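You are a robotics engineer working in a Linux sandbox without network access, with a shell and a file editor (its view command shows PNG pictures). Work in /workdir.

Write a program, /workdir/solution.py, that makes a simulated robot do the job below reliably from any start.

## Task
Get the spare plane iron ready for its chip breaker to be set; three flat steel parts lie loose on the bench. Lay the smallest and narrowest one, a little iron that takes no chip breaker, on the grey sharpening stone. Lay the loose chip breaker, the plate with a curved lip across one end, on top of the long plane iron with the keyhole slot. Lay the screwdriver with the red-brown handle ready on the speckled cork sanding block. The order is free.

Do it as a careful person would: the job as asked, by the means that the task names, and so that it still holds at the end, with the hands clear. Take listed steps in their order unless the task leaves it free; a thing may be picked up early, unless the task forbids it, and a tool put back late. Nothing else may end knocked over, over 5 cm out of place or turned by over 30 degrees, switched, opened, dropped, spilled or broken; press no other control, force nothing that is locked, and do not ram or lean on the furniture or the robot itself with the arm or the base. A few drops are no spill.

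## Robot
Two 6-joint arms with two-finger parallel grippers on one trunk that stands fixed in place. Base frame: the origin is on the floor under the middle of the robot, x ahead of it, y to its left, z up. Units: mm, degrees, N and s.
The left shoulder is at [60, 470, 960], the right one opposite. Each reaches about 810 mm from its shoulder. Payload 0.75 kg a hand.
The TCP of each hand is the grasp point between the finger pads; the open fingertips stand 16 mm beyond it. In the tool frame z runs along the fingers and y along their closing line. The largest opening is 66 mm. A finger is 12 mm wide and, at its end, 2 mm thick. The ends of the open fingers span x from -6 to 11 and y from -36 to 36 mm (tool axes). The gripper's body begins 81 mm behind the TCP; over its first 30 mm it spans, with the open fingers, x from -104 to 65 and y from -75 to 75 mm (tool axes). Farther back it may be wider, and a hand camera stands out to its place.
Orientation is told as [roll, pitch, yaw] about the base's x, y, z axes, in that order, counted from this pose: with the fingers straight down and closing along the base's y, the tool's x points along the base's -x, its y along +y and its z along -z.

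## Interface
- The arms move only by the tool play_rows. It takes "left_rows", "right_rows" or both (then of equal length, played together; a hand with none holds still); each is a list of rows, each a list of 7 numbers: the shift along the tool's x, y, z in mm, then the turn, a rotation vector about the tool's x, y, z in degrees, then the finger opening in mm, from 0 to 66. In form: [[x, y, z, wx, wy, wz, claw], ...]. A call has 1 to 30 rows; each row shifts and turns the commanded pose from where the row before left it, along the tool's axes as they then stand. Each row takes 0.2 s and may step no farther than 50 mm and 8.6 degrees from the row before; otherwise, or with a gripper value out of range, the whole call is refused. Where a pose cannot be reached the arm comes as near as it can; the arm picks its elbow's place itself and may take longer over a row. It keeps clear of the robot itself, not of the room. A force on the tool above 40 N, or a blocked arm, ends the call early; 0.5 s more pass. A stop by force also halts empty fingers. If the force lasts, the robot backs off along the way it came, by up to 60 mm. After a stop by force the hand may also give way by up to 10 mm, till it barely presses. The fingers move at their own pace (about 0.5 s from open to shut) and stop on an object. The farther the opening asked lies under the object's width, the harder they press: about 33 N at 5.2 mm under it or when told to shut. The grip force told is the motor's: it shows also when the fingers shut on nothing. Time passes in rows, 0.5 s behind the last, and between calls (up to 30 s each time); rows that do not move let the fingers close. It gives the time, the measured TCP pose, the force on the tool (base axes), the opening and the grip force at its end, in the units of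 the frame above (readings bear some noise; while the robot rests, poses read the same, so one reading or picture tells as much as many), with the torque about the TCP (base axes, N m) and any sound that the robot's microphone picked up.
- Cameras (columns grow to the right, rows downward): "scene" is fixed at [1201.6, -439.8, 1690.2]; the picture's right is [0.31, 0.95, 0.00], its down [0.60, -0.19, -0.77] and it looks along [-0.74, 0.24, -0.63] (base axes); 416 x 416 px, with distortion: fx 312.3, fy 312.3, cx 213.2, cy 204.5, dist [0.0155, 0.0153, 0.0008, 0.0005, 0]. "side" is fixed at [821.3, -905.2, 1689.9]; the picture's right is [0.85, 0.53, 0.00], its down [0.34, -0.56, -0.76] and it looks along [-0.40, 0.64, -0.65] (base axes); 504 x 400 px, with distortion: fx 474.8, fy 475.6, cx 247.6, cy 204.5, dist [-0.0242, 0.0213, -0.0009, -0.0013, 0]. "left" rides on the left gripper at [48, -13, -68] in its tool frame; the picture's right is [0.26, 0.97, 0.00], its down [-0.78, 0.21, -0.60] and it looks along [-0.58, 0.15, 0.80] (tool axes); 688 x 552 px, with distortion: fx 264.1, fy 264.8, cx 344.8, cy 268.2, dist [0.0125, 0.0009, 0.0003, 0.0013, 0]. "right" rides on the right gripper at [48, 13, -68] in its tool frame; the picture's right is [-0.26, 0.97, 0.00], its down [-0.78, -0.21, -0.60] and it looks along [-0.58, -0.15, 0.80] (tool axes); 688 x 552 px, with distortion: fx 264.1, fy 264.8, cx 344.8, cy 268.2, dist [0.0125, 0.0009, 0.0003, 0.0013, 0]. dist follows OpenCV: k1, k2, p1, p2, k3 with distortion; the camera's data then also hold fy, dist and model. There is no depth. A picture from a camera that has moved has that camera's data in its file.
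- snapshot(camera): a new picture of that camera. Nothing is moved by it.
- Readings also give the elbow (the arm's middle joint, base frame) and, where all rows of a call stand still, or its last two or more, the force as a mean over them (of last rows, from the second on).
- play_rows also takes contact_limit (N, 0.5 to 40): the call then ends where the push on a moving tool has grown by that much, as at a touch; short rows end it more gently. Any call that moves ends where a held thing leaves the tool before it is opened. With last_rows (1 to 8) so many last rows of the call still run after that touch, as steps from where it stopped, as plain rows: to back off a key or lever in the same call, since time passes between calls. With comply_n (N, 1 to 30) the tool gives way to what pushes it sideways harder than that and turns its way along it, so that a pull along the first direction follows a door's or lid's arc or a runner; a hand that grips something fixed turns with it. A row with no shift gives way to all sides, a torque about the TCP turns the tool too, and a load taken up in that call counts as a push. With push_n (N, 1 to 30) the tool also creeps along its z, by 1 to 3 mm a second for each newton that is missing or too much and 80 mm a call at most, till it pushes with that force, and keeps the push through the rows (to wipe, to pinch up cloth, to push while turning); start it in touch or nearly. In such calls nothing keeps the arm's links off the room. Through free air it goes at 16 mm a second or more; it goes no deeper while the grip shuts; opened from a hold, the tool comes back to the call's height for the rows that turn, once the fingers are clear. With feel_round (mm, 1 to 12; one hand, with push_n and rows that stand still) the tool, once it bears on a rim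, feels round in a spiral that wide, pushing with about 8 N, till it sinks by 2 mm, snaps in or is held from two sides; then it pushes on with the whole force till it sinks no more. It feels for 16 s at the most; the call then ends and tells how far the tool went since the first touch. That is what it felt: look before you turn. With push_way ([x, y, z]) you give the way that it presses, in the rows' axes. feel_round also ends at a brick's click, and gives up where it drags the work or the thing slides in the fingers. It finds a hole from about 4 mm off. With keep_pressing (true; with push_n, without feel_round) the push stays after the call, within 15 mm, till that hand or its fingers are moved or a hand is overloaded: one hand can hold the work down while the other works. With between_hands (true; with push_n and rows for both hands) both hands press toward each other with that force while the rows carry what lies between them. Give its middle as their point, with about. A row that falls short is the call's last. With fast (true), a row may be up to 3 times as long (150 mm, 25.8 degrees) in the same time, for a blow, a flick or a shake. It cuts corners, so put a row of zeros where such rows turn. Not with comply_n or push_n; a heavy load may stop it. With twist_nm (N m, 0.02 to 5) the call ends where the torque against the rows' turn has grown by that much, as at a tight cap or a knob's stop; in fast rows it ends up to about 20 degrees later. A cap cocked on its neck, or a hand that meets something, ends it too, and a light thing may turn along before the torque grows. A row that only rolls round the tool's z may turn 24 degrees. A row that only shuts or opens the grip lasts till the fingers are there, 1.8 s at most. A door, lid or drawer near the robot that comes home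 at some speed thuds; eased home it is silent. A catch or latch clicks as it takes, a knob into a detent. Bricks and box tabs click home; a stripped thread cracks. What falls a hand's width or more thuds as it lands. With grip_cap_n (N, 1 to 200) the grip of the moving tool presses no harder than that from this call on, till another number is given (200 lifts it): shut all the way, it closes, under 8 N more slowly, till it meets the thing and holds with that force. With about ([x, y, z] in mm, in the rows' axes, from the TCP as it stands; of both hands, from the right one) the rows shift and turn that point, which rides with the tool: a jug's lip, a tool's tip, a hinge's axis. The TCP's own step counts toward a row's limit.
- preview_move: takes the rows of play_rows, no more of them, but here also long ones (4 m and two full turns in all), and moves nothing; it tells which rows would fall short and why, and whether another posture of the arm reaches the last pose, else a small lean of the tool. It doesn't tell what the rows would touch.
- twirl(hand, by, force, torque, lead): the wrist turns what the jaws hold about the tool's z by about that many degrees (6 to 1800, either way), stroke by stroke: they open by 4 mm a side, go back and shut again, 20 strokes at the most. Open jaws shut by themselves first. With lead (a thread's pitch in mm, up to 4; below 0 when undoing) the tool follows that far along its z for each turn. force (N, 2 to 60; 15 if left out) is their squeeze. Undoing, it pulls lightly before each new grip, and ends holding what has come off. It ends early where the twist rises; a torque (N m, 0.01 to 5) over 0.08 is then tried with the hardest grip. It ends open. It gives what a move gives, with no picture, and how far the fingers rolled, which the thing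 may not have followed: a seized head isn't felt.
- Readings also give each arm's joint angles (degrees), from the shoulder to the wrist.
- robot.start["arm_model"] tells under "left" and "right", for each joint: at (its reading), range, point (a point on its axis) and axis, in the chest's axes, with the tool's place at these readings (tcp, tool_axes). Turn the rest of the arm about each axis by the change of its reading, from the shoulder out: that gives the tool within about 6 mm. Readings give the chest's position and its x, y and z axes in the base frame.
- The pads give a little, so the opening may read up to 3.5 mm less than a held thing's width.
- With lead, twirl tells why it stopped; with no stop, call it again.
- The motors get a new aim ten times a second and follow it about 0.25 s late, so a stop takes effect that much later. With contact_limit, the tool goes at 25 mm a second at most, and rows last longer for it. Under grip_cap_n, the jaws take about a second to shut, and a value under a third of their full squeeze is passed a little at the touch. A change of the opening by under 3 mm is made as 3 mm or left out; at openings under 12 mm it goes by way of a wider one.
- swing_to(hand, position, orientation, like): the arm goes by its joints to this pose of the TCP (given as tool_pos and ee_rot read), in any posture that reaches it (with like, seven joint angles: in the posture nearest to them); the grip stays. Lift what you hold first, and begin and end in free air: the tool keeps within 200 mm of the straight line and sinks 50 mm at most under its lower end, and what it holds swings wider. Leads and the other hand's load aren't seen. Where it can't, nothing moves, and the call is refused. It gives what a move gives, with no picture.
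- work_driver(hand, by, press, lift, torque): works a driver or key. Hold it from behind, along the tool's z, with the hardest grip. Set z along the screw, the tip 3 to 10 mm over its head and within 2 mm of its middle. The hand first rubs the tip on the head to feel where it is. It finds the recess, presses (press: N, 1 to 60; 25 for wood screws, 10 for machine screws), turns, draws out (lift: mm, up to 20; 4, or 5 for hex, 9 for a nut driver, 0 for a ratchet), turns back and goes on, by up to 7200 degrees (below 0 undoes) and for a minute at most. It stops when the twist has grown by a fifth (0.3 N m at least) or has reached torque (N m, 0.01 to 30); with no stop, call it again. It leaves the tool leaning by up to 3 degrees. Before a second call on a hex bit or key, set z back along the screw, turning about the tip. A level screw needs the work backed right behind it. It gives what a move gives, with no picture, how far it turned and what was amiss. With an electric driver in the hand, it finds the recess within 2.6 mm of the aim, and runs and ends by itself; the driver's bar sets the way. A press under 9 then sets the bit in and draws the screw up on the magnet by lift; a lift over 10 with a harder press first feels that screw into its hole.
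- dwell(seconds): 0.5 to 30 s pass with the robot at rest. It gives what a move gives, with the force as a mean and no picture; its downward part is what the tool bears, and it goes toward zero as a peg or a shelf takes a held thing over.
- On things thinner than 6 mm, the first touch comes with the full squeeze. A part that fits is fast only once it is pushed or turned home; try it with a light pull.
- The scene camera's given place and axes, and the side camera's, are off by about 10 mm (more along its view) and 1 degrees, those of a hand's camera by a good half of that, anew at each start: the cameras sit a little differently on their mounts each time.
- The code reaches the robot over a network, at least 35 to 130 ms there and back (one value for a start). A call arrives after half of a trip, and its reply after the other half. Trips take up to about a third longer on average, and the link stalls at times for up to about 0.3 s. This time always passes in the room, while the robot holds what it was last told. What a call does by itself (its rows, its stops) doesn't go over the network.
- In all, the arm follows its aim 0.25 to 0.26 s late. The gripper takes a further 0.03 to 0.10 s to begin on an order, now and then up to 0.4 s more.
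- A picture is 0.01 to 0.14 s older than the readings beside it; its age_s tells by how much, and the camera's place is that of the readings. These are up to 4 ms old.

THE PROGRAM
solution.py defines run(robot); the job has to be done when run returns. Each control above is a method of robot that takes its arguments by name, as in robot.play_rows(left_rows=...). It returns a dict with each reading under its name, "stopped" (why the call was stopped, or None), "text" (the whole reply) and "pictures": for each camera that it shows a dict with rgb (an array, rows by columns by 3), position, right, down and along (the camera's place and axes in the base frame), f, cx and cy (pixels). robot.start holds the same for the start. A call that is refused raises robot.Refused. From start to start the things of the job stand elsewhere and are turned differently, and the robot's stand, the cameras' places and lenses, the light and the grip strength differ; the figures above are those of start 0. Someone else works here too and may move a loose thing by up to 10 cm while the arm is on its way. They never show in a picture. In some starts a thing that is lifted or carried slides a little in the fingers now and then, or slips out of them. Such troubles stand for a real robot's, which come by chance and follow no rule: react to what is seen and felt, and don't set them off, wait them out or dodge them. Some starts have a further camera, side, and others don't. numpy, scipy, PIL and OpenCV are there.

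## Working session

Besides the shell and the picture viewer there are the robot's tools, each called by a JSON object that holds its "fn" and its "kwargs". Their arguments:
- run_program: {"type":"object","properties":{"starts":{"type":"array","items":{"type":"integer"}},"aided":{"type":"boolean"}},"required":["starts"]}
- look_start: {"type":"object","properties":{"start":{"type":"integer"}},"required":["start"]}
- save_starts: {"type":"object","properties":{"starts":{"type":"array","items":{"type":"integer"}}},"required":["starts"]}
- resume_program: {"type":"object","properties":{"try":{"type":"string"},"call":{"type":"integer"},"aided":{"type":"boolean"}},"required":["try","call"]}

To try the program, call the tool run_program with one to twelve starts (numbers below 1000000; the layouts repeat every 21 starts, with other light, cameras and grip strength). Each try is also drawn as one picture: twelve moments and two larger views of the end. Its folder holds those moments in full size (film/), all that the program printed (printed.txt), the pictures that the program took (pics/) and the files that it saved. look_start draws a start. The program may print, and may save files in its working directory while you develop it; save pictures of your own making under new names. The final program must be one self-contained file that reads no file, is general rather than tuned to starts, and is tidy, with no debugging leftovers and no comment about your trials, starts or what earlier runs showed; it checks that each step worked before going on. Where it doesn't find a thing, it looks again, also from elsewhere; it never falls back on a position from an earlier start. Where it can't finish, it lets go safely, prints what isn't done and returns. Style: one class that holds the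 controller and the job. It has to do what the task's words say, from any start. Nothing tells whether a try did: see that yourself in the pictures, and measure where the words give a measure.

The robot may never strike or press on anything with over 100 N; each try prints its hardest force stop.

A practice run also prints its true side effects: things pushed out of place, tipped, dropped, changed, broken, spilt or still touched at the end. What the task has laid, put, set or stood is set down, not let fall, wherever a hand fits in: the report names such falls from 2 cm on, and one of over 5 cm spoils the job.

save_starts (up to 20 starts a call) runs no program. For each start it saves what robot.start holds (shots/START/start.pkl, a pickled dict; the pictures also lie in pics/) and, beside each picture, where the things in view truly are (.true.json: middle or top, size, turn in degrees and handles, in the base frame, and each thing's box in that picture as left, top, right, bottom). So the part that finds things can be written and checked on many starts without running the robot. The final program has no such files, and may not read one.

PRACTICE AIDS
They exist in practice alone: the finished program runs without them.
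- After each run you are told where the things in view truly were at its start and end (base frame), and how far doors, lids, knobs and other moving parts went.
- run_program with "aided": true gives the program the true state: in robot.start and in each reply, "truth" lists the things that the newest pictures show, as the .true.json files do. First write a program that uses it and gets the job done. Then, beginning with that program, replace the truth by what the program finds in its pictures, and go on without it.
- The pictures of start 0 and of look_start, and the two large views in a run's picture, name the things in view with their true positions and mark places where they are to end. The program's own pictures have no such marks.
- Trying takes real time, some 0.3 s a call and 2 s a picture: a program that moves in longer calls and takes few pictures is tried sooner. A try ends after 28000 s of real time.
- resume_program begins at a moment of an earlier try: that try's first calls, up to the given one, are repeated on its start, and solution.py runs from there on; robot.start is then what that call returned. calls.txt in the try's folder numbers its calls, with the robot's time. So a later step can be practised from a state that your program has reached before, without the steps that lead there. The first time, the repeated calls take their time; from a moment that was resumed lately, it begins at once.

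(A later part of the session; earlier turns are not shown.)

```bash
cd /workdir; cat src/m_job.py
```

```text
# ---------------------------------------------------------------- the controller and the job

class Job:
    """Steers by the hand cameras: every grip and release is made relative to the thing as that hand sees it.
    A step that fails raises RuntimeError; the hand then lets go safely and the part is tried afresh."""

    def __init__(self, robot):
        self.robot = robot
        self.reading = robot.start
        self.command = {}  # the pose that each arm was last told
        self.claw = dict.fromkeys(HANDS, FULL_OPENING)
        self.offsets = {hand: np.zeros(6) for hand in HANDS}  # from the joints' readings to their true angles
        self.doubt = {hand: offset_doubt(hand) for hand in HANDS}  # the offsets' covariance
        self.given_mount = {hand: np.linalg.inv(self.read_tool(hand)) @ camera_pose(robot.start["pictures"][hand])
                            for hand in HANDS}
        self.mount = {hand: (self.given_mount[hand], 0.0) for hand in HANDS}  # and how well it is calibrated
        self.hand = None  # the hand that is out over the bench
        self.view = None  # its last picture
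        self.poses = {}  # where the things were last seen
        self.missing = set(SEARCH_ORDER)  # the things that have to be searched for
        self.fallen = set()  # the parts that left the fingers and were not seen since
        self.bench = None  # points known to lie on the bench
        self.lookout = {}  # the hand and grip with which each part was laid
        self.held = None  # the name of the part in the fingers and its pose in the tool frame

    # ------------------------------------------------------------ moving

    def read_tool(self, hand):
        pose = shift(*self.reading[hand + "_tool_pos"])
        pose[:3, :3] = Rotation.from_euler("xyz", self.reading[hand + "_ee_rot"], degrees=True).as_matrix()
        return pose @ FINGERS_DOWN

    def joints(self):
        return inverse(self.hand, self.read_tool(self.hand))

    def tool(self):
        """Where the tool truly is, as far as known."""
        return forward(self.hand, self.joints() + self.offsets[self.hand])

    def joints_for(self, tools):
        return inverse(self.hand, within_reach(self.hand, tools)) - self.offsets[self.hand]

    def opening(self):
        return self.reading[self.hand + "_gripper_width"]

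    def swing(self, hand, pose):
        """Go to a pose as read, by the joints. This also makes the commanded pose known."""
        pose = within_reach(hand, pose)
        angles = Rotation.from_matrix((pose @ FINGERS_DOWN)[:3, :3]).as_euler("xyz", degrees=True)
        try:
            self.reading = self.robot.swing_to(hand=hand, position=pose[:3, 3].tolist(), orientation=angles.tolist())
        except self.robot.Refused:
            pose = self.read_tool(hand)
        self.command[hand] = pose

    def play(self, joint_commands, retries=2):
        """Command these joint angles one after the other, and come to rest. Friction alone can trip the force stop
        of a stretched arm, so the way is taken up again after one."""
        hand, rows = self.hand, []
        for q in joint_commands:
            pose = forward(hand, q)
            step = step_between(self.command[hand], pose)
            for remaining in range(int(max(np.linalg.norm(step[:3]) / 45, np.linalg.norm(step[3:]) / 8)) + 1, 0, -1):
                step = step_between(self.command[hand], pose) / remaining
                rows.append([*step.tolist(), self.claw[hand]])
                self.command[hand] = self.command[hand] @ step_pose(step)
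        rows.append([0.0] * 6 + [self.claw[hand]])
        for first in range(0, len(rows), 30):
            self.reading = self.robot.play_rows(**{hand + "_rows": rows[first:first + 30]})
            if self.reading["stopped"]:
                self.command[hand] = self.read_tool(hand)
                if "force" not in self.reading["stopped"] or not retries:
                    raise RuntimeError(self.reading["stopped"].partition(";")[0])
                reached = np.abs(np.reshape(joint_commands, (-1, 6)) - self.joints()).max(1)
                return self.play(joint_commands[reached.argmin() if len(reached) else 0:], retries - 1)
            if "out of reach" in self.reading["text"]:
                self.swing(hand, shift(z=10) @ self.read_tool(hand))
                raise RuntimeError("a pose was out of reach")

    def set_fingers(self, opening):
        self.claw[self.hand] = float(np.clip(opening, 0, FULL_OPENING))
        self.play([])

    def move(self, *waypoints, pace=30.0):
        """Go through the waypoints in straight lines, with the commands leading the joints against friction."""
        path = [self.tool()]
        for goal in waypoints:
            start, step = path[-1], step_between(path[-1], goal)
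            count = int(max(np.linalg.norm(step[:3]), 5 * np.linalg.norm(step[3:])) / pace) + 1
            path += [start @ step_pose(step * (i + 1) / count) for i in range(count)]
        joints = self.joints_for(np.array(path))
        lead, anchor, commands = inverse(self.hand, self.command[self.hand]) - joints[0], joints[0], []
        for q in joints[1:]:
            moved = np.abs(q - anchor) > 0.1
            lead = np.where(moved, np.where(q < anchor, *friction_leads(q)), lead)
            anchor = np.where(moved, q, anchor)
            commands.append(q + lead)
        self.play(commands)

    def settle(self, goal, tolerance=1.0):
        """Work off what friction has left of the fingertips' way to the goal, sparing the sticky shoulder."""
        hand, weights = self.hand, np.array([0.6, 1, 1, 1.2, 1.0, 1.0])
        goal = forward(hand, self.joints_for(goal)) @ shift(*TIP)

        def miss(q):
            return weights * step_between(goal, forward(hand, q) @ shift(*TIP))

        for _ in range(4):
            q = self.joints()
            error, slopes = -miss(q), slopes_of(miss, q)
            if np.linalg.norm(error[:3]) < tolerance and np.linalg.norm(error[3:]) < 2.5 * tolerance:
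                return
            change = np.linalg.solve(slopes.T @ slopes + np.diag([0.3, 8, 0.5, 0.3, 0.3, 0.1]), slopes.T @ error)
            lead = inverse(hand, self.command[hand]) - q
            back, ahead = friction_leads(q)
            pushed = change + np.where(change > 0, np.maximum(lead, ahead), np.minimum(lead, back))
            self.play([q + np.where(np.abs(change) * np.linalg.norm(slopes, axis=0) > 0.3, pushed, lead)])

    def travel(self, goal):
        """With an empty hand: up, over and down to the goal."""
        start = self.tool()
        heights = [max(BENCH_Z + 70, apply(pose, TIP)[2]) for pose in (start, goal)]
        self.claw[self.hand] = FULL_OPENING
        self.move(*path_over(self.hand, start, goal, heights, 80), goal, pace=38)

    def use(self, hand):
        """Bring the other hand out of this one's way."""
        if self.hand not in (None, hand):
            self.travel(PARK[self.hand])
        self.hand = hand

    # ------------------------------------------------------------ looking

    def look(self):
        """A picture from the hand's camera, with the fingers masked."""
        hand = self.hand
        picture = self.robot.snapshot(camera=hand)["pictures"][hand]
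        if self.held is None and self.mount[hand][1] < 0.88:
            self.mount[hand] = max(self.mount[hand], calibrate_mount(picture, self.given_mount[hand], self.opening()),
                                   key=lambda fit: fit[1])
        tool = self.tool()
        self.view = dict(make_view(picture, tool @ self.mount[hand][0]), tool=tool)
        for hull in finger_hulls(self.opening()):
            hide(self.view, apply(tool, hull), 3)
        return self.view

    def note(self, found):
        """Keep the poses fitted in the last picture, and learn the joints' offsets from what lies flat on the bench."""
        hand = self.hand
        self.doubt[hand] += 0.02 * (offset_doubt(hand) - self.doubt[hand])
        in_tool = {name: np.linalg.inv(self.view["tool"]) @ pose for name, pose in found.items()}
        for name in found:
            if name in {DRIVER} | self.fallen or not lies_on_bench(self.poses.get(name, shift(z=BENCH_Z))):
                continue

            def lean_and_height(q):
                pose = forward(hand, q) @ in_tool[name]
                return np.r_[np.degrees(pose[:2, 2]), pose[2, 3] - BENCH_Z]

            q, distance = self.joints() + self.offsets[hand], np.linalg.norm(in_tool[name][:3, 3])
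            error, slopes = lean_and_height(q), slopes_of(lean_and_height, q)
            noise = (np.array([1.0, 1.0, 2.0]) + distance / np.array([200, 200, 50])) ** 2
            spread = slopes @ self.doubt[hand] @ slopes.T
            noise *= 1 + (error @ np.linalg.solve(spread + np.diag(noise), error) / 4) ** 2
            gain = self.doubt[hand] @ slopes.T @ np.linalg.inv(spread + np.diag(noise))
            self.offsets[hand] -= gain @ error
            self.doubt[hand] -= gain @ slopes @ self.doubt[hand]
        self.poses.update({name: levelled(self.tool() @ pose) for name, pose in in_tool.items()})
        self.missing -= set(found)
        self.fallen -= set(found)

    def tilt_doubt(self):
        """How far things may seem to lean in the next picture."""
        slopes = slopes_of(lambda q: np.degrees(forward(self.hand, q)[:3, 2]), self.joints())
        return np.sqrt(np.trace(slopes @ self.doubt[self.hand] @ slopes.T)) + 1.0

    def observe(self, wanted, span=0.0):
        """Look for a thing where it is expected, or within span of there, and follow the things around it.
        Tells whether it was found."""
        view, found = self.look(), {}
        if self.held:
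            self.refit_held()
        for name in sorted(self.poses, key=lambda name: (name != wanted, -self.poses[name][2, 3] // 15)):
            in_sight = share_in_sight(view, name, self.poses[name])
            near = np.linalg.norm(self.poses[name][:2, 3] - view["tool"][:2, 3]) < 220
            if name == wanted and name in self.fallen:
                pose = locate_fallen(view, name, self.poses, self.tilt_doubt())
            elif name == wanted:
                pose = locate(view, name, self.poses, span, self.tilt_doubt())
            elif near and in_sight > 0.3 and not (self.held and name == self.held[0]):
                pose = locate(view, name, self.poses, 120 * (in_sight > 0.6), self.tilt_doubt())
            else:
                continue
            if pose is not None:
                found[name] = pose
                if name in JOBS:
                    hide(view, apply(pose, outline(name) * [0.95, 0.9, 1]), 1)
        self.note(found)
        return wanted in found

    def refit_held(self):
        """Follow the held part as it slides in the fingers, and mask it in the picture."""
        (part, in_tool), tool = self.held, self.view["tool"]
        pose, quality = max((refine(self.view, part, tool @ in_tool, slack, tilt, False)
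                             for slack, tilt in ((3, 3), (8, 6), (16, 10))), key=lambda fit: fit[1])
        if quality > FAIR_FIT:
            self.held = part, np.linalg.inv(tool) @ pose
        rim = np.vstack([BULK[part], BULK[part] - [0, 0, 4]])
        hide(self.view, apply(tool @ self.held[1], rim), 3)

    def survey(self, names):
        """Search the bench from above, from one place after another, until these things are found."""
        places = [(380, 200, 265, 18, 5), (450, 220, 250, 0, 25), (400, 60, 230, 35, 10), (430, 340, 250, -10, 10)]
        hands = sorted(HANDS, key=lambda hand: hand != self.hand)
        for (x, y, height, inward, tilt), hand in itertools.product(places, hands):
            if not self.missing & set(names):
                return
            side = np.sign(SHOULDER[hand][1])
            self.use(hand)
            self.travel(hand_pose(x, side * y, BENCH_Z + height, -side * inward, tilt))
            view, found = self.look(), {}
            for name in sorted(SEARCH_ORDER, key=lambda name: name not in self.fallen):
                pose = None
                if name in self.fallen:
                    pose = locate_fallen(view, name, self.poses, self.tilt_doubt())
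                elif name in self.poses:
                    pose = locate(view, name, self.poses, 120, self.tilt_doubt())
                if pose is None and name in self.missing:
                    pose, quality = detect(view, name, {}, (540, side * 130), (260, 430), self.tilt_doubt())
                    pose = pose if quality > GOOD_FIT else None
                if pose is not None:
                    found[name] = pose
                    hide(view, apply(pose, outline(name) * [0.95, 0.9, 1]), 1)
            self.note(found)
        if self.missing & set(names):
            raise RuntimeError("can't find the " + " and the ".join(sorted(self.missing & set(names))))

    # ------------------------------------------------------------ taking a part

    def obstacles(self, *left_out):
        return np.vstack([apply(pose, BULK[name]) for name, pose in self.poses.items() if name not in left_out]
                         + [np.zeros((1, 3))])

    def inspect(self, part, grip):
        """Look at a part from well short of this grip on it."""
        self.travel(shift(z=15) @ self.poses[part] @ grip @ shift(z=-60))
        if not self.observe(part, 130):
            self.missing.add(part)
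            raise RuntimeError("it isn't where it was")

    def approach(self, part):
        """Plan the part's move and look at it from there, until the plan stands. Gives the grip and a relay spot."""
        if part in self.fallen - self.missing:
            over = shift(*self.poses[part][:2, 3], BENCH_Z + 20) @ turn("z", heading(self.tool() @ FINGERS_DOWN))
            self.inspect(part, np.linalg.inv(self.poses[part]) @ over @ hand_pose(10, 0, 0, 0, 15))
        self.survey([part, JOBS[part]])
        ready = None
        for looks in range(4):
            cost, hand, (side, tilt, offset), spot = plan(part, self.poses, self.bench, ready, 2.0 * looks ** 3)
            if not np.isfinite(cost):
                break
            grip = grip_pose(part, side, tilt, offset)
            if ready == (hand, side):
                return grip, spot
            self.use(hand)
            self.inspect(part, grip)
            ready = hand, side
        raise RuntimeError("no hand finds a way to move it")

    def finger_room(self, part, tool, *left_out):
        """How far each finger may stand off the part."""
        gaps = free_gaps(tool, GRIP_WIDTH[part] / 2, self.obstacles(part, *left_out))
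        return np.clip(gaps / 2, 1.5, min(10, (FULL_OPENING - GRIP_WIDTH[part]) / 2))

    def align(self, part, grip, tolerance):
        """Bring the hand to this pose in the part's frame, as the pictures show it."""
        for _ in range(4):
            self.settle(self.poses[part] @ grip, tolerance / 2)
            before = self.poses[part]
            if not self.observe(part) or np.linalg.norm(before[:3, 3] - self.poses[part][:3, 3]) > 20:
                raise RuntimeError("it has moved")
            error = step_between(self.poses[part] @ grip @ shift(*TIP), self.tool() @ shift(*TIP))
            if abs(error[1]) < tolerance and np.linalg.norm(error[:3]) < 5 and np.linalg.norm(error[3:]) < 3.5:
                return
            self.move(self.poses[part] @ grip, pace=10)

    def grasp(self, part, grip):
        """Lower the open fingers beside the part, close them on it and lift it a little."""
        self.move(*(shift(z=height) @ self.poses[part] @ grip for height in (45, 30)), pace=15)
        self.align(part, shift(z=30) @ grip, 6.0)
        room = self.finger_room(part, self.poses[part] @ grip)
        self.claw[self.hand] = GRIP_WIDTH[part] + room.sum()
        grip = grip @ shift(y=(room[1] - room[0]) / 2)
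        self.move(self.poses[part] @ shift(z=HOVER_Z[part]) @ grip, pace=8)
        self.align(part, shift(z=HOVER_Z[part]) @ grip, np.clip(room.min() / 2, 1.0, 2.5))
        depth = PRESS_Z[part]
        for _ in range(3):
            self.move(self.poses[part] @ shift(z=-depth) @ grip, pace=4)
            if not self.observe(part):
                raise RuntimeError("it has moved")
            error = apply(np.linalg.inv(self.poses[part]) @ self.tool(), TIP) - apply(grip, TIP)
            if abs(error[1]) > room.max() + 2 or abs(error[0]) > 20:
                raise RuntimeError("the fingers are not beside it")
            if error[2] < 2.8:
                break
            depth += 3
        in_tool = np.linalg.inv(self.tool()) @ self.poses[part]
        self.set_fingers(0)
        self.held = part, shift(y=-in_tool[1, 3]) @ in_tool
        self.check_grip()
        tool = self.tool()
        out = way_out(part, self.poses[part], self.obstacles(part)) if part == SMALL else np.eye(4)
        self.move(shift(z=2) @ tool, shift(z=2) @ out @ tool, shift(z=16) @ out @ tool, pace=5)
        self.look()
        self.refit_held()

    def check_grip(self):
        if not -6 < self.opening() - GRIP_WIDTH[self.held[0]] < 4:
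            raise RuntimeError("it isn't in the fingers")

    # ------------------------------------------------------------ laying it down

    def carrying_height(self, goal):
        """The fingertips' height at which the held part just clears what lies on its way to this tool pose."""
        (part, in_tool), tool = self.held, self.tool()
        way = np.linspace(*((pose @ in_tool)[:2, 3] for pose in (tool, goal)), 12)
        obstacles = self.obstacles(part)
        near = np.linalg.norm(obstacles[:, None, :2] - way, axis=-1).min(1) < 100
        ground = max(BENCH_Z + PLACE_HEIGHT[CORK], self.poses[part][2, 3], *obstacles[near, 2])
        return ground + 22 + apply(goal, TIP)[2] - (goal @ in_tool)[2, 3]

    def carry(self, goal, above=0.0):
        """Carry the held part to over this tool pose, so low that it can't fall far, and end this much higher."""
        height, start = self.carrying_height(goal), self.tool()
        heights = [max(height, apply(start, TIP)[2]), height + above]
        self.move(*path_over(self.hand, start, goal, heights, 60), pace=20)
        self.check_grip()

    def goal_on_target(self):
        """The best tool pose for laying the held part on its target, in the target's frame."""
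        part, grip = self.held[0], np.linalg.inv(self.held[1])
        cost, index = plan_goal(self.hand, part, grip[None], self.poses[JOBS[part]], self.obstacles(part, JOBS[part]))
        if not np.isfinite(cost[0]):
            raise RuntimeError(f"the {JOBS[part]} is out of this hand's reach")
        return GOALS[part][0][index[0]] @ grip

    def viewpoints(self, target, goal):
        """Places around the goal, best first, from where the held part and the fingers hide least of the target:
        each a tool pose and a height above the way there."""
        x, y, above = np.array(list(itertools.product(range(-100, 101, 20), range(-100, 101, 20), (10, 35)))).T
        tools = shift(x, y) @ goal
        raised = within_reach(self.hand, shift(z=self.carrying_height(goal) + above - apply(goal, TIP)[2]) @ tools)
        edges = apply(self.view["tool"] @ np.linalg.inv(raised) @ self.poses[target], EDGES[target][0])
        in_sight = sample(cv2.erode(self.view["free"], np.ones((25, 25), np.uint8)), project(self.view, edges), 0)
        crosswise = np.abs(EDGES[target][1][:, 0]) < 0.9
        (part, in_tool), obstacles = self.held, self.obstacles(self.held[0])
        detour = np.hypot(x, y) + np.linalg.norm(tools[:, :2, 3] - self.tool()[:2, 3], axis=1)
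        over_rim = distances(part, raised @ in_tool, obstacles[obstacles[:, 2] > BENCH_Z + 15]).min(1, initial=99) < 8
        merit = (np.minimum(in_sight.mean(1), 0.75) + 0.5 * np.minimum(in_sight[:, crosswise].mean(1), 0.6)
                 - detour / 400 - above / 400 - 0.1 * over_rim - 0.06 * strain(self.hand, raised)
                 - excess(self.bench[:, 0].min() + 35 - (raised @ in_tool)[:, 0, 3], 15))
        chosen = []
        for index in np.argsort(-merit)[:120]:
            if all(np.hypot(x[index] - x[i], y[index] - y[i]) > 70 for i in chosen):
                chosen.append(index)
        return [(tools[index], above[index]) for index in chosen[:3]]

    def aim(self):
        """Find the held part's target afresh. Gives the pose that the part is to have on it."""
        target = JOBS[self.held[0]]
        for viewpoint in self.viewpoints(target, self.poses[target] @ self.goal_on_target()):
            self.carry(*viewpoint)
            if self.observe(target, 130):
                return self.poses[target] @ self.goal_on_target() @ self.held[1]
        self.missing.add(target)
        raise RuntimeError(f"the {target} isn't where it was")

    def set_down(self, pose):
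        """Lower the held part to this pose, let go and draw the hand back."""
        self.carry(pose @ np.linalg.inv(self.held[1]))
        self.look()
        self.refit_held()
        goal = pose @ np.linalg.inv(self.held[1])
        self.move(shift(z=7) @ goal, pace=5)
        self.settle(shift(z=7) @ goal)
        self.move(shift(z=-3) @ goal, pace=3)
        self.check_grip()
        self.let_go()

    def let_go(self):
        (part, in_tool), tool = self.held, self.tool()
        self.poses[part], self.held = levelled(tool @ in_tool), None
        self.set_fingers(GRIP_WIDTH[part] + 2 * min(self.finger_room(part, tool, JOBS[part]).min() + 2, 7))
        self.move(shift(z=35) @ self.tool(), pace=8)

    def rests_on_target(self, part):
        target = JOBS[part]
        relative = np.linalg.inv(self.poses[target]) @ self.poses[part]
        room = HALF_SIZE[target] - (0, 15 if part == BREAKER else 0)
        return bool((np.abs(apply(relative, FOOTING[part])[:, :2]) < room).all()
                    and abs(relative[2, 3] - PLACE_HEIGHT[target]) < 10 and inclination(relative) < 12)

    # ------------------------------------------------------------ the job

    def transfer(self, part):
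        """Move a part to its target, or to a spot from where it can be brought there. Tells whether it is in place."""
        grip, spot = self.approach(part)
        if not self.rests_on_target(part):
            self.grasp(part, grip)
            self.set_down(self.aim() if spot is None else shift(z=self.poses[part][2, 3] - BENCH_Z) @ spot)
            self.inspect(part, grip)
        self.lookout[part] = self.hand, grip
        return self.rests_on_target(part)

    def recover(self):
        """After a failed step: put a held part back where it was taken, and lift the open hand clear."""
        if self.held and self.opening() > GRIP_WIDTH[self.held[0]] - 6:
            self.set_down(self.poses[self.held[0]])
        elif self.held:
            (part, in_tool), self.held = self.held, None
            self.poses[part] = resting(part, self.tool() @ in_tool, self.poses)
            self.fallen.add(part)
        tool = self.tool()
        self.move(shift(z=max(BENCH_Z + 60 - apply(tool, TIP)[2], 0)) @ tool, pace=10)

    def still_in_place(self, part):
        hand, grip = self.lookout[part]
        try:
            self.use(hand)
            self.inspect(part, grip)
        except RuntimeError:
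            return False
        return self.rests_on_target(part)

    def work_on(self, part):
        for _ in range(ATTEMPTS):
            try:
                if self.held:
                    self.recover()
                if self.transfer(part):
                    return True
            except RuntimeError as trouble:
                print(f"{part}: {trouble}")
                try:
                    self.recover()
                except RuntimeError as trouble:
                    print(f"{part}: {trouble}")
        return False

    def run(self):
        for hand in HANDS:
            self.swing(hand, PARK[hand])
        self.survey(SEARCH_ORDER)
        self.bench = np.vstack([apply(self.poses[name], outline(name))[:, :2] for name in (LONG, BREAKER, CORK)]
                               + [self.poses[name][None, :2, 3] for name in (SMALL, STONE)])
        placed = [part for part in JOBS if self.work_on(part)]
        undone = [part for part in JOBS if not (part in placed and (part == placed[-1] or self.still_in_place(part))
                                                or self.work_on(part))]
        self.use(None)
        print("not done: " + ", ".join(undone) if undone else "done")


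def run(robot):
    Job(robot).run()
```

```bash
cd /workdir; cat src/c_plan.py src/d_vision.py
```

```text
# ---------------------------------------------------------------- planning

def grip_pose(part, side, tilt, offset):
    """The tool in the part's frame: the fingers point along it (side 0) or against it (side 180)."""
    return hand_pose(GRIP_X[part] + offset, 0.0, GRIP_Z[part], side, tilt)


def excess(value, scale):
    return (np.maximum(value, 0.0) / scale) ** 2


def strain(hand, tools):
    """What tool poses cost the arm: little at ease, much near full stretch, infinite beyond a joint's range."""
    q = inverse(hand, tools)
    cost = excess(52 - q[..., 2], 13) + excess(25 - q[..., 4], 12) + excess(np.abs(q[..., 5]) - 130, 30)
    return np.where(((q > JOINT_LOW) & (q < JOINT_HIGH)).all(-1), cost, np.inf)


def free_gaps(tools, half_width, obstacles):
    """The room for each finger (at -y and +y) beside a part of this half width, less the finger's own thickness."""
    x, y, z = np.moveaxis(apply(np.linalg.inv(tools), obstacles), -1, 0)
    depth = np.maximum(TIP[2] - z, 0)
    beside = (x < TIP[0] + 0.22 * depth + 5) & (x > TIP[0] - TIP_WIDTH - 0.34 * depth - 5) & (z < TIP[2] + 4)
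    room = np.where(beside & (depth < 100), np.abs(y) - half_width - TIP_THICKNESS - 0.42 * depth, np.inf)
    return np.stack([np.where(y * side > 0, room, np.inf).min(-1) for side in (-1, 1)], -1)


def body_clearance(hand, tools, obstacles):
    """The least distance from the gripper's body and camera to the obstacles and the bench."""
    camera = np.array([48.0, -13.0 if hand == "left" else 13.0, -68.0])
    local = apply(np.linalg.inv(tools), obstacles)
    to_body = np.linalg.norm(local - np.clip(local, [-104, -75, -200], [65, 75, -81]), axis=-1).min(-1)
    to_camera = np.linalg.norm(local - camera, axis=-1).min(-1) - 22
    heights = apply(tools, [camera, (65, 0, -81), (-104, 0, -81)])[..., 2] - BENCH_Z - [22, 0, 0]
    return np.minimum(np.minimum(to_body, to_camera), heights.min(-1))


def pose_cost(hand, tools, part, obstacles):
    """The cost of gripping or releasing the part at these tool poses."""
    cost = strain(hand, tools)
    for index in np.array_split(np.flatnonzero(np.isfinite(cost)), cost.size // 500 + 1):
        chosen = tools.reshape(-1, 4, 4)[index]
        gaps = free_gaps(chosen, GRIP_WIDTH[part] / 2, obstacles)
        clearance = body_clearance(hand, chosen, obstacles)
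        cost.flat[index] += excess(11 - gaps, 3).sum(-1) + np.where(clearance > 8, excess(25 - clearance, 10), np.inf)
    return cost


def goal_poses(part):
    """Ways for a part to lie on its target, in the target's frame, and what each costs."""
    target = JOBS[part]
    if part == BREAKER:
        return shift([-8.0, 8.0], 0.0, PLACE_HEIGHT[target]) @ turn("z", [0.0, 180.0]), np.array([0.0, 8.0])
    grid = itertools.product(range(-40, 41, 10), (-8, 0, 8), range(0, 360, 10))
    x, y, yaw = np.array(list(grid), float).T
    footing = np.array(FOOTING[part])
    poses = shift(x, y, PLACE_HEIGHT[target]) @ turn("z", yaw) @ shift(-footing[:, 0].mean())
    margin = (np.array(HALF_OUTLINE[target][1][:2]) - np.abs(apply(poses, footing)[..., :2])).min((1, 2))
    cost = excess(margin.max() - margin, 7) + (x / 40) ** 2 + np.sin(np.radians(yaw)) ** 2
    return poses[margin > 6], cost[margin > 6]


GOALS = {part: goal_poses(part) for part in JOBS}


def grip_options(part):
    """The ways to hold a part, as (side, tilt, offset), and what each costs."""
    offsets = {SMALL: range(-30, 31, 10), BREAKER: range(-20, 31, 10), DRIVER: range(-10, 11, 10)}[part]
    options = np.array(list(itertools.product((0, 180), range(5, 46, 5), offsets)), float)
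    return options, excess(options[:, 1] - 10, 14) + (options[:, 2] / 15) ** 2


def plan_goal(hand, part, grips, target_pose, obstacles):
    """For each grip the cheapest way to lay the part on its target: its cost and its index in GOALS."""
    poses, cost = GOALS[part]
    total = cost + pose_cost(hand, (target_pose @ poses)[None] @ grips[:, None], part, obstacles)
    return total.min(1), total.argmin(1)


def relay_spots(part, bench, obstacles):
    """Poses for the part on known bench, away from everything else, and what each costs."""
    hull = ConvexHull(bench)
    grid = itertools.product(bench[:, 0].min() + HALF_SIZE[part][1] + np.arange(2, 120, 10), range(-120, 181, 12), range(0, 360, 15))
    x, y, yaw = np.array(list(grid)).T
    poses = shift(x, y, BENCH_Z) @ turn("z", yaw)
    corners = apply(poses, outline(part))[..., :2]
    inside = -(corners @ hull.equations[:, :2].T + hull.equations[:, 2]).max((1, 2))
    poses, inside = poses[inside > 0], inside[inside > 0]
    apart = np.array([distances(part, pose, obstacles).min() for pose in poses])
    return poses[apart > 8], (excess(25 - apart, 8) + excess(15 - inside, 12))[apart > 8]


def plan(part, poses, bench, ready, preference):
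    """Choose how to move a part: (cost, hand, grip, spot). With a spot it is laid on the bench there, to be taken
    afresh; without, it goes straight to its target. The hand and side that are ready cost less by preference."""
    target = JOBS[part]
    others = {name: apply(pose, BULK[name]) for name, pose in poses.items() if name != part}
    obstacles = np.vstack(list(others.values()))
    around_target = np.vstack([points for name, points in others.items() if name != target] + [np.zeros((1, 3))])
    options, option_cost = grip_options(part)
    grips = grip_pose(part, *options.T)
    pick = {hand: option_cost + pose_cost(hand, poses[part] @ grips, part, obstacles) for hand in HANDS}
    if ready:
        pick[ready[0]] -= preference * (options[:, 0] == ready[1])
    lay = {hand: plan_goal(hand, part, grips, poses[target], around_target)[0] for hand in HANDS}
    plans = [((pick[hand] + lay[hand]).min(), hand, options[(pick[hand] + lay[hand]).argmin()], None) for hand in HANDS]
    relay_cost = 3.0
    if min(plan[0] for plan in plans) > relay_cost + min(pick[hand].min() for hand in HANDS):
        spots, spot_cost = relay_spots(part, bench, obstacles)
        if len(spots):
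            tools = spots[:, None] @ grips
            strains = {hand: strain(hand, tools) for hand in HANDS}
            onward = np.min([option_cost + lay[hand] + strains[hand] for hand in HANDS], axis=(0, 2))
            for hand in HANDS:
                total = pick[hand] + strains[hand] + (relay_cost + spot_cost + onward)[:, None]
                best = np.argsort(total, axis=None)[:300]
                spot, grip = np.unravel_index(best, total.shape)
                total = (pick[hand][grip] + pose_cost(hand, tools[spot, grip], part, obstacles)
                         + (relay_cost + spot_cost + onward)[spot])
                plans.append((total.min(), hand, options[grip[total.argmin()]], spots[spot[total.argmin()]]))
    return min(plans, key=lambda plan: plan[0])



def way_out(part, pose, obstacles):
    """The shortest level shift that draws a part clear of what lies on or against it."""
    angles, lengths = np.radians(np.arange(0, 360, 30))[:, None], np.arange(0, 81, 5)
    shifts = shift(lengths * np.cos(angles), lengths * np.sin(angles))
    apart = distances(part, shifts @ pose, obstacles[np.linalg.norm(obstacles - pose[:3, 3], axis=1) < 160])
    crowding = np.maximum(4 - apart, 0).sum(-1)
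    cost = lengths + 3 * crowding + 0.2 * np.cumsum(crowding, axis=1)
    return shifts[np.unravel_index(cost.argmin(), cost.shape)]

# ---------------------------------------------------------------- seeing

# The share of edge points that has to fit: where a thing is expected, anywhere, and to end a search.
FAIR_FIT, GOOD_FIT, SURE_FIT = 0.68, 0.78, 0.9


def arc(x, radius, start, end, z):
    angles = np.radians(np.linspace(start, end, 7))
    return [(x + radius * np.cos(a), radius * np.sin(a), z) for a in angles]


def slot(x0, x1, radius, z):
    return arc(x1, radius, 90, -90, z) + arc(x0, radius, -90, -270, z)


def on_breaker(points):
    return [(x, y, 9 + x * np.tan(np.radians(BREAKER_SLOPE))) for x, y, _ in points]


# Holes run clockwise, so that the material is always on an edge's left.
HOLES = {
    SMALL: [slot(-18.9, 2.7, 4.4, 3), arc(45.7, 4.0, 360, 51, 3)],
    LONG: [arc(63.9, 5.3, 90, -90, 2) + arc(-52.8, 9.2, -35, -325, 2)],
    BREAKER: [on_breaker(slot(-9.0, 2.5, 5.6, 0)),
              on_breaker([(31.2, 3.6, 0), (36.2, 3.6, 0), (36.2, -3.6, 0), (31.2, -3.6, 0)])],
}


def edge_model(name):
    """Points on a thing's edges, and the edges' directions there. Round parts have no fixed edges and are left out."""
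    loops = [along_sides(outline(name), 3.0)] + [along_sides(hole, 2.8) for hole in HOLES.get(name, [])]
    points, directions = (np.vstack(column) for column in zip(*loops))
    keep = {DRIVER: points[:, 0] < -28, BREAKER: points[:, 0] > -46}.get(name, slice(None))
    return points[keep], directions[keep]


def handle_surface():
    """Points on the screwdriver's oval handle."""
    x, angle = (a.ravel() for a in np.meshgrid(np.r_[1:66:4, 67:74:2], np.radians(np.arange(0, 360, 10))))
    radius, axis = (np.interp(x, *np.array(HALF_OUTLINE[DRIVER]).T[[0, i]]) for i in (1, 2))
    return np.c_[x, radius * np.cos(angle), axis + 0.82 * radius * np.sin(angle)]


EDGES = {name: edge_model(name) for name in HALF_OUTLINE}
HANDLE = handle_surface()


def edges_seen(name, camera):
    """The thing's edges for a camera at this place in its frame: the screwdriver's handle shows its silhouette."""
    if name != DRIVER:
        return EDGES[name]
    facing = Rotation.align_vectors([camera - HANDLE.mean(0)], [[0, 0, 1]])[0].as_matrix()
    local = (HANDLE - camera) @ facing
    rim = HANDLE[ConvexHull(local[:, :2] / -local[:, 2:]).vertices]
    points, directions = along_sides(rim, 2.5)
    keep = points[:, 0] > 8
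    return np.vstack([EDGES[name][0], points[keep]]), np.vstack([EDGES[name][1], directions[keep]])


def finger_edges(opening):
    """Points on the fingertips' silhouettes in the tool frame, and the edges' directions there."""
    lines = []
    for side in (-1, 1):
        inner = opening / 2 - 0.27
        outer_corner = np.array([TIP[0], inner + TIP_THICKNESS, TIP[2]])
        near_corner, far_corner = np.array([TIP[0], inner, TIP[2]]), np.array([TIP[0] - TIP_WIDTH, inner, TIP[2]])
        outer_way, inner_way = np.array([0.22, 0.40, -1]), np.array([-0.34, 0.09, -1])
        for line in ((outer_corner + 30 * outer_way, outer_corner + outer_way),
                     (near_corner - [1, 0, 0], far_corner + [1, 0, 0]),
                     (far_corner + inner_way, far_corner + 22 * inner_way)):
            lines.append(along_sides((np.array(line) * [1, side, 1])[::side], 1.2, closed=False))
    return tuple(np.vstack(column) for column in zip(*lines))


def finger_hulls(opening):
    corners = np.array([(9.5, -1.5, 17.5), (9.5, 4, 17.5), (-3, -1.5, 17.5), (-36, 5, -80), (20, 0, -30),
                        (20, 25, -30), (20, 42, -48), (-36, 42, -80)])
    return [(corners + [0, opening / 2, 0]) * [1, side, 1] for side in (-1, 1)]


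def project(view, points):
    """Pixel positions of points in the base frame; far outside for what is behind the camera."""
    local = (points - view["camera"][:3, 3]) @ view["camera"][:3, :3]
    ahead = local[..., 2] > 0.15 * np.linalg.norm(local, axis=-1)
    x, y = (np.where(ahead, local[..., i] / np.maximum(local[..., 2], 1e-6), 6.0) for i in (0, 1))
    k1, k2, p1, p2, k3 = view["dist"]
    r2 = np.minimum(x * x + y * y, 4.0)
    gain = 1 + r2 * (k1 + r2 * (k2 + r2 * k3))
    return np.stack([view["cx"] + view["f"] * (x * gain + 2 * p1 * x * y + p2 * (r2 + 2 * x * x)),
                     view["cy"] + view["fy"] * (y * gain + 2 * p2 * x * y + p1 * (r2 + 2 * y * y))], -1)


def project_edges(view, pose, points, directions):
    """Pixel positions of edge points, and the unit normals that point away from the material."""
    pixels = project(view, apply(pose, points))
    way = project(view, apply(pose, points + 0.1 * directions)) - pixels
    return pixels, way[:, ::-1] * [-1, 1] / (np.linalg.norm(way, axis=1, keepdims=True) + 1e-9)


def sample(image, pixels, order=1):
    return map_coordinates(image, [pixels[..., 1], pixels[..., 0]], order=order, mode="nearest")


def colour_channels(rgb):
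    """Brightness, warmth and redness as logarithms, whose steps don't depend on exposure or colour cast."""
    rgb = cv2.GaussianBlur(rgb.astype(np.float32), (0, 0), 0.8) + 10
    return np.log([rgb.mean(2), rgb[..., 0] / rgb[..., 2], rgb[..., 0] / rgb[..., 1]])


def hide(view, points, margin):
    """Mark what lies behind the convex hull of these points as not to be looked at."""
    hull = cv2.convexHull(np.rint(project(view, points)).astype(np.int32))
    cv2.fillConvexPoly(view["free"], hull, 0)
    cv2.polylines(view["free"], [hull], True, 0, 2 * margin)


def edge_strength(name, brightness, warmth, redness):
    """How much a step in the three channels, taken outward, looks like this thing's edge."""
    if name == "finger":
        return brightness
    if name == STONE:
        return 1.4 * warmth
    if name == CORK:
        return np.hypot(0.7 * np.minimum(brightness, 0), 2 * np.minimum(redness, 0))
    if name == DRIVER:
        return np.sqrt(0.3 * brightness ** 2 + warmth ** 2 + 3 * np.minimum(redness, 0) ** 2)
    return np.hypot(0.7 * brightness, 1.4 * np.maximum(warmth, 0))


def find_edges(view, name, pixels, normals, reach):
    """Search along the normals: the offset in pixels of each point's edge, and its strength."""
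    offsets = np.arange(-reach - 1, reach + 1.1, 0.5)
    spread = np.linspace(-1, 1, 7 if name == CORK else 3) * (6 if name == CORK else 1.5)
    grid = (pixels[:, None, None] + offsets[:, None, None] * normals[:, None, None]
            + spread[:, None] * (normals[:, ::-1] * [1, -1])[:, None, None])
    profiles = np.array([sample(channel, grid).mean(-1) for channel in view["channels"]])
    strength = edge_strength(name, *(profiles[..., 2:] - profiles[..., :-2]))
    offsets = offsets[1:-1]
    peak = (strength[:, 1:-1] >= strength[:, :-2]) & (strength[:, 1:-1] >= strength[:, 2:])
    merit = peak * np.sqrt(np.maximum(strength[:, 1:-1], 0)) * np.exp(-0.5 * (offsets[1:-1] / reach) ** 2)
    best, rows = merit.argmax(1) + 1, np.arange(len(pixels))
    before, at, after = (strength[rows, best + i] for i in (-1, 0, 1))
    refined = offsets[best] + np.clip(0.25 * (before - after) / (before - 2 * at + after - 1e-9), -0.25, 0.25)
    return refined, np.where(merit.max(1) > 0, at, 0)


def fit_edges(view, name, model, pose, sigma, reaches, prior=None):
    """Refine a pose so that the model's edges lie on the picture's. sigma tells how far it may lie from the prior
    pose, as a shift and a turn in its own axes. Gives the pose, which points are in sight and which fit."""
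    prior = pose if prior is None else prior
    points, directions = model
    for reach in reaches:
        pixels, normals = project_edges(view, pose, points, directions)
        in_sight = sample(view["free"], pixels, 0) > 0
        offsets, strength = find_edges(view, name, pixels, normals, reach)
        usable = in_sight & (strength > (0.025 if name == CORK else 0.035))
        slopes = np.stack([((project(view, apply(pose @ nudge, points)) - pixels) * normals).sum(1) / 0.01
                           for nudge in NUDGES], 1)
        stiffness = (0.8 * reach / np.asarray(sigma, float)) ** 2
        drift, step = step_between(prior, pose), np.zeros(6)
        for _ in range(6):
            weights = usable / (1 + ((offsets - slopes @ step) / (0.3 * reach)) ** 2) ** 2
            step = np.linalg.solve((slopes.T * weights) @ slopes + np.diag(stiffness),
                                   (slopes.T * weights) @ offsets - stiffness * drift)
        pose = pose @ step_pose(step)
    return pose, in_sight, usable & (np.abs(offsets - slopes @ step) < 0.6 * reach)


NUDGES = [step_pose(0.01 * unit) for unit in np.eye(6)]


def camera_pose(picture):
    pose = shift(*picture["position"])
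    axes = np.array([picture["right"], picture["down"], picture["along"]]).T
    pose[:3, :3] = Rotation.from_matrix(axes).as_matrix()
    return pose


def make_view(picture, camera):
    view = {key: picture[key] for key in ("rgb", "f", "cx", "cy")}
    view.update(fy=picture.get("fy", picture["f"]), dist=picture.get("dist", [0.0] * 5), camera=camera,
                channels=colour_channels(picture["rgb"]), free=np.zeros(picture["rgb"].shape[:2], np.uint8))
    view["free"][4:-4, 4:-4] = 1
    return view


def calibrate_mount(picture, mount, opening):
    """The camera's true pose in the tool frame, from the open fingertips in its picture, and the share that fits."""
    view, model = make_view(picture, mount), finger_edges(opening)
    normals = project_edges(view, np.eye(4), *model)[1]
    brightness = cv2.GaussianBlur(view["channels"][0], (0, 0), 2.5)
    offsets = np.array(list(itertools.product(np.arange(-16.5, 17, 1.5), repeat=3)))
    pixels = project(view, model[0][::3] + offsets[:, None])
    steps = sample(brightness, pixels + normals[::3], 0) - sample(brightness, pixels - normals[::3], 0)
    start = shift(*offsets[np.minimum(steps, 0.2).mean(1).argmax()])
    pose, _, fits = fit_edges(view, "finger", model, start, [6, 6, 6, 0.5, 0.5, 0.5], (6, 4, 2, 1.5))
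    return np.linalg.inv(pose) @ mount, fits.mean()
```

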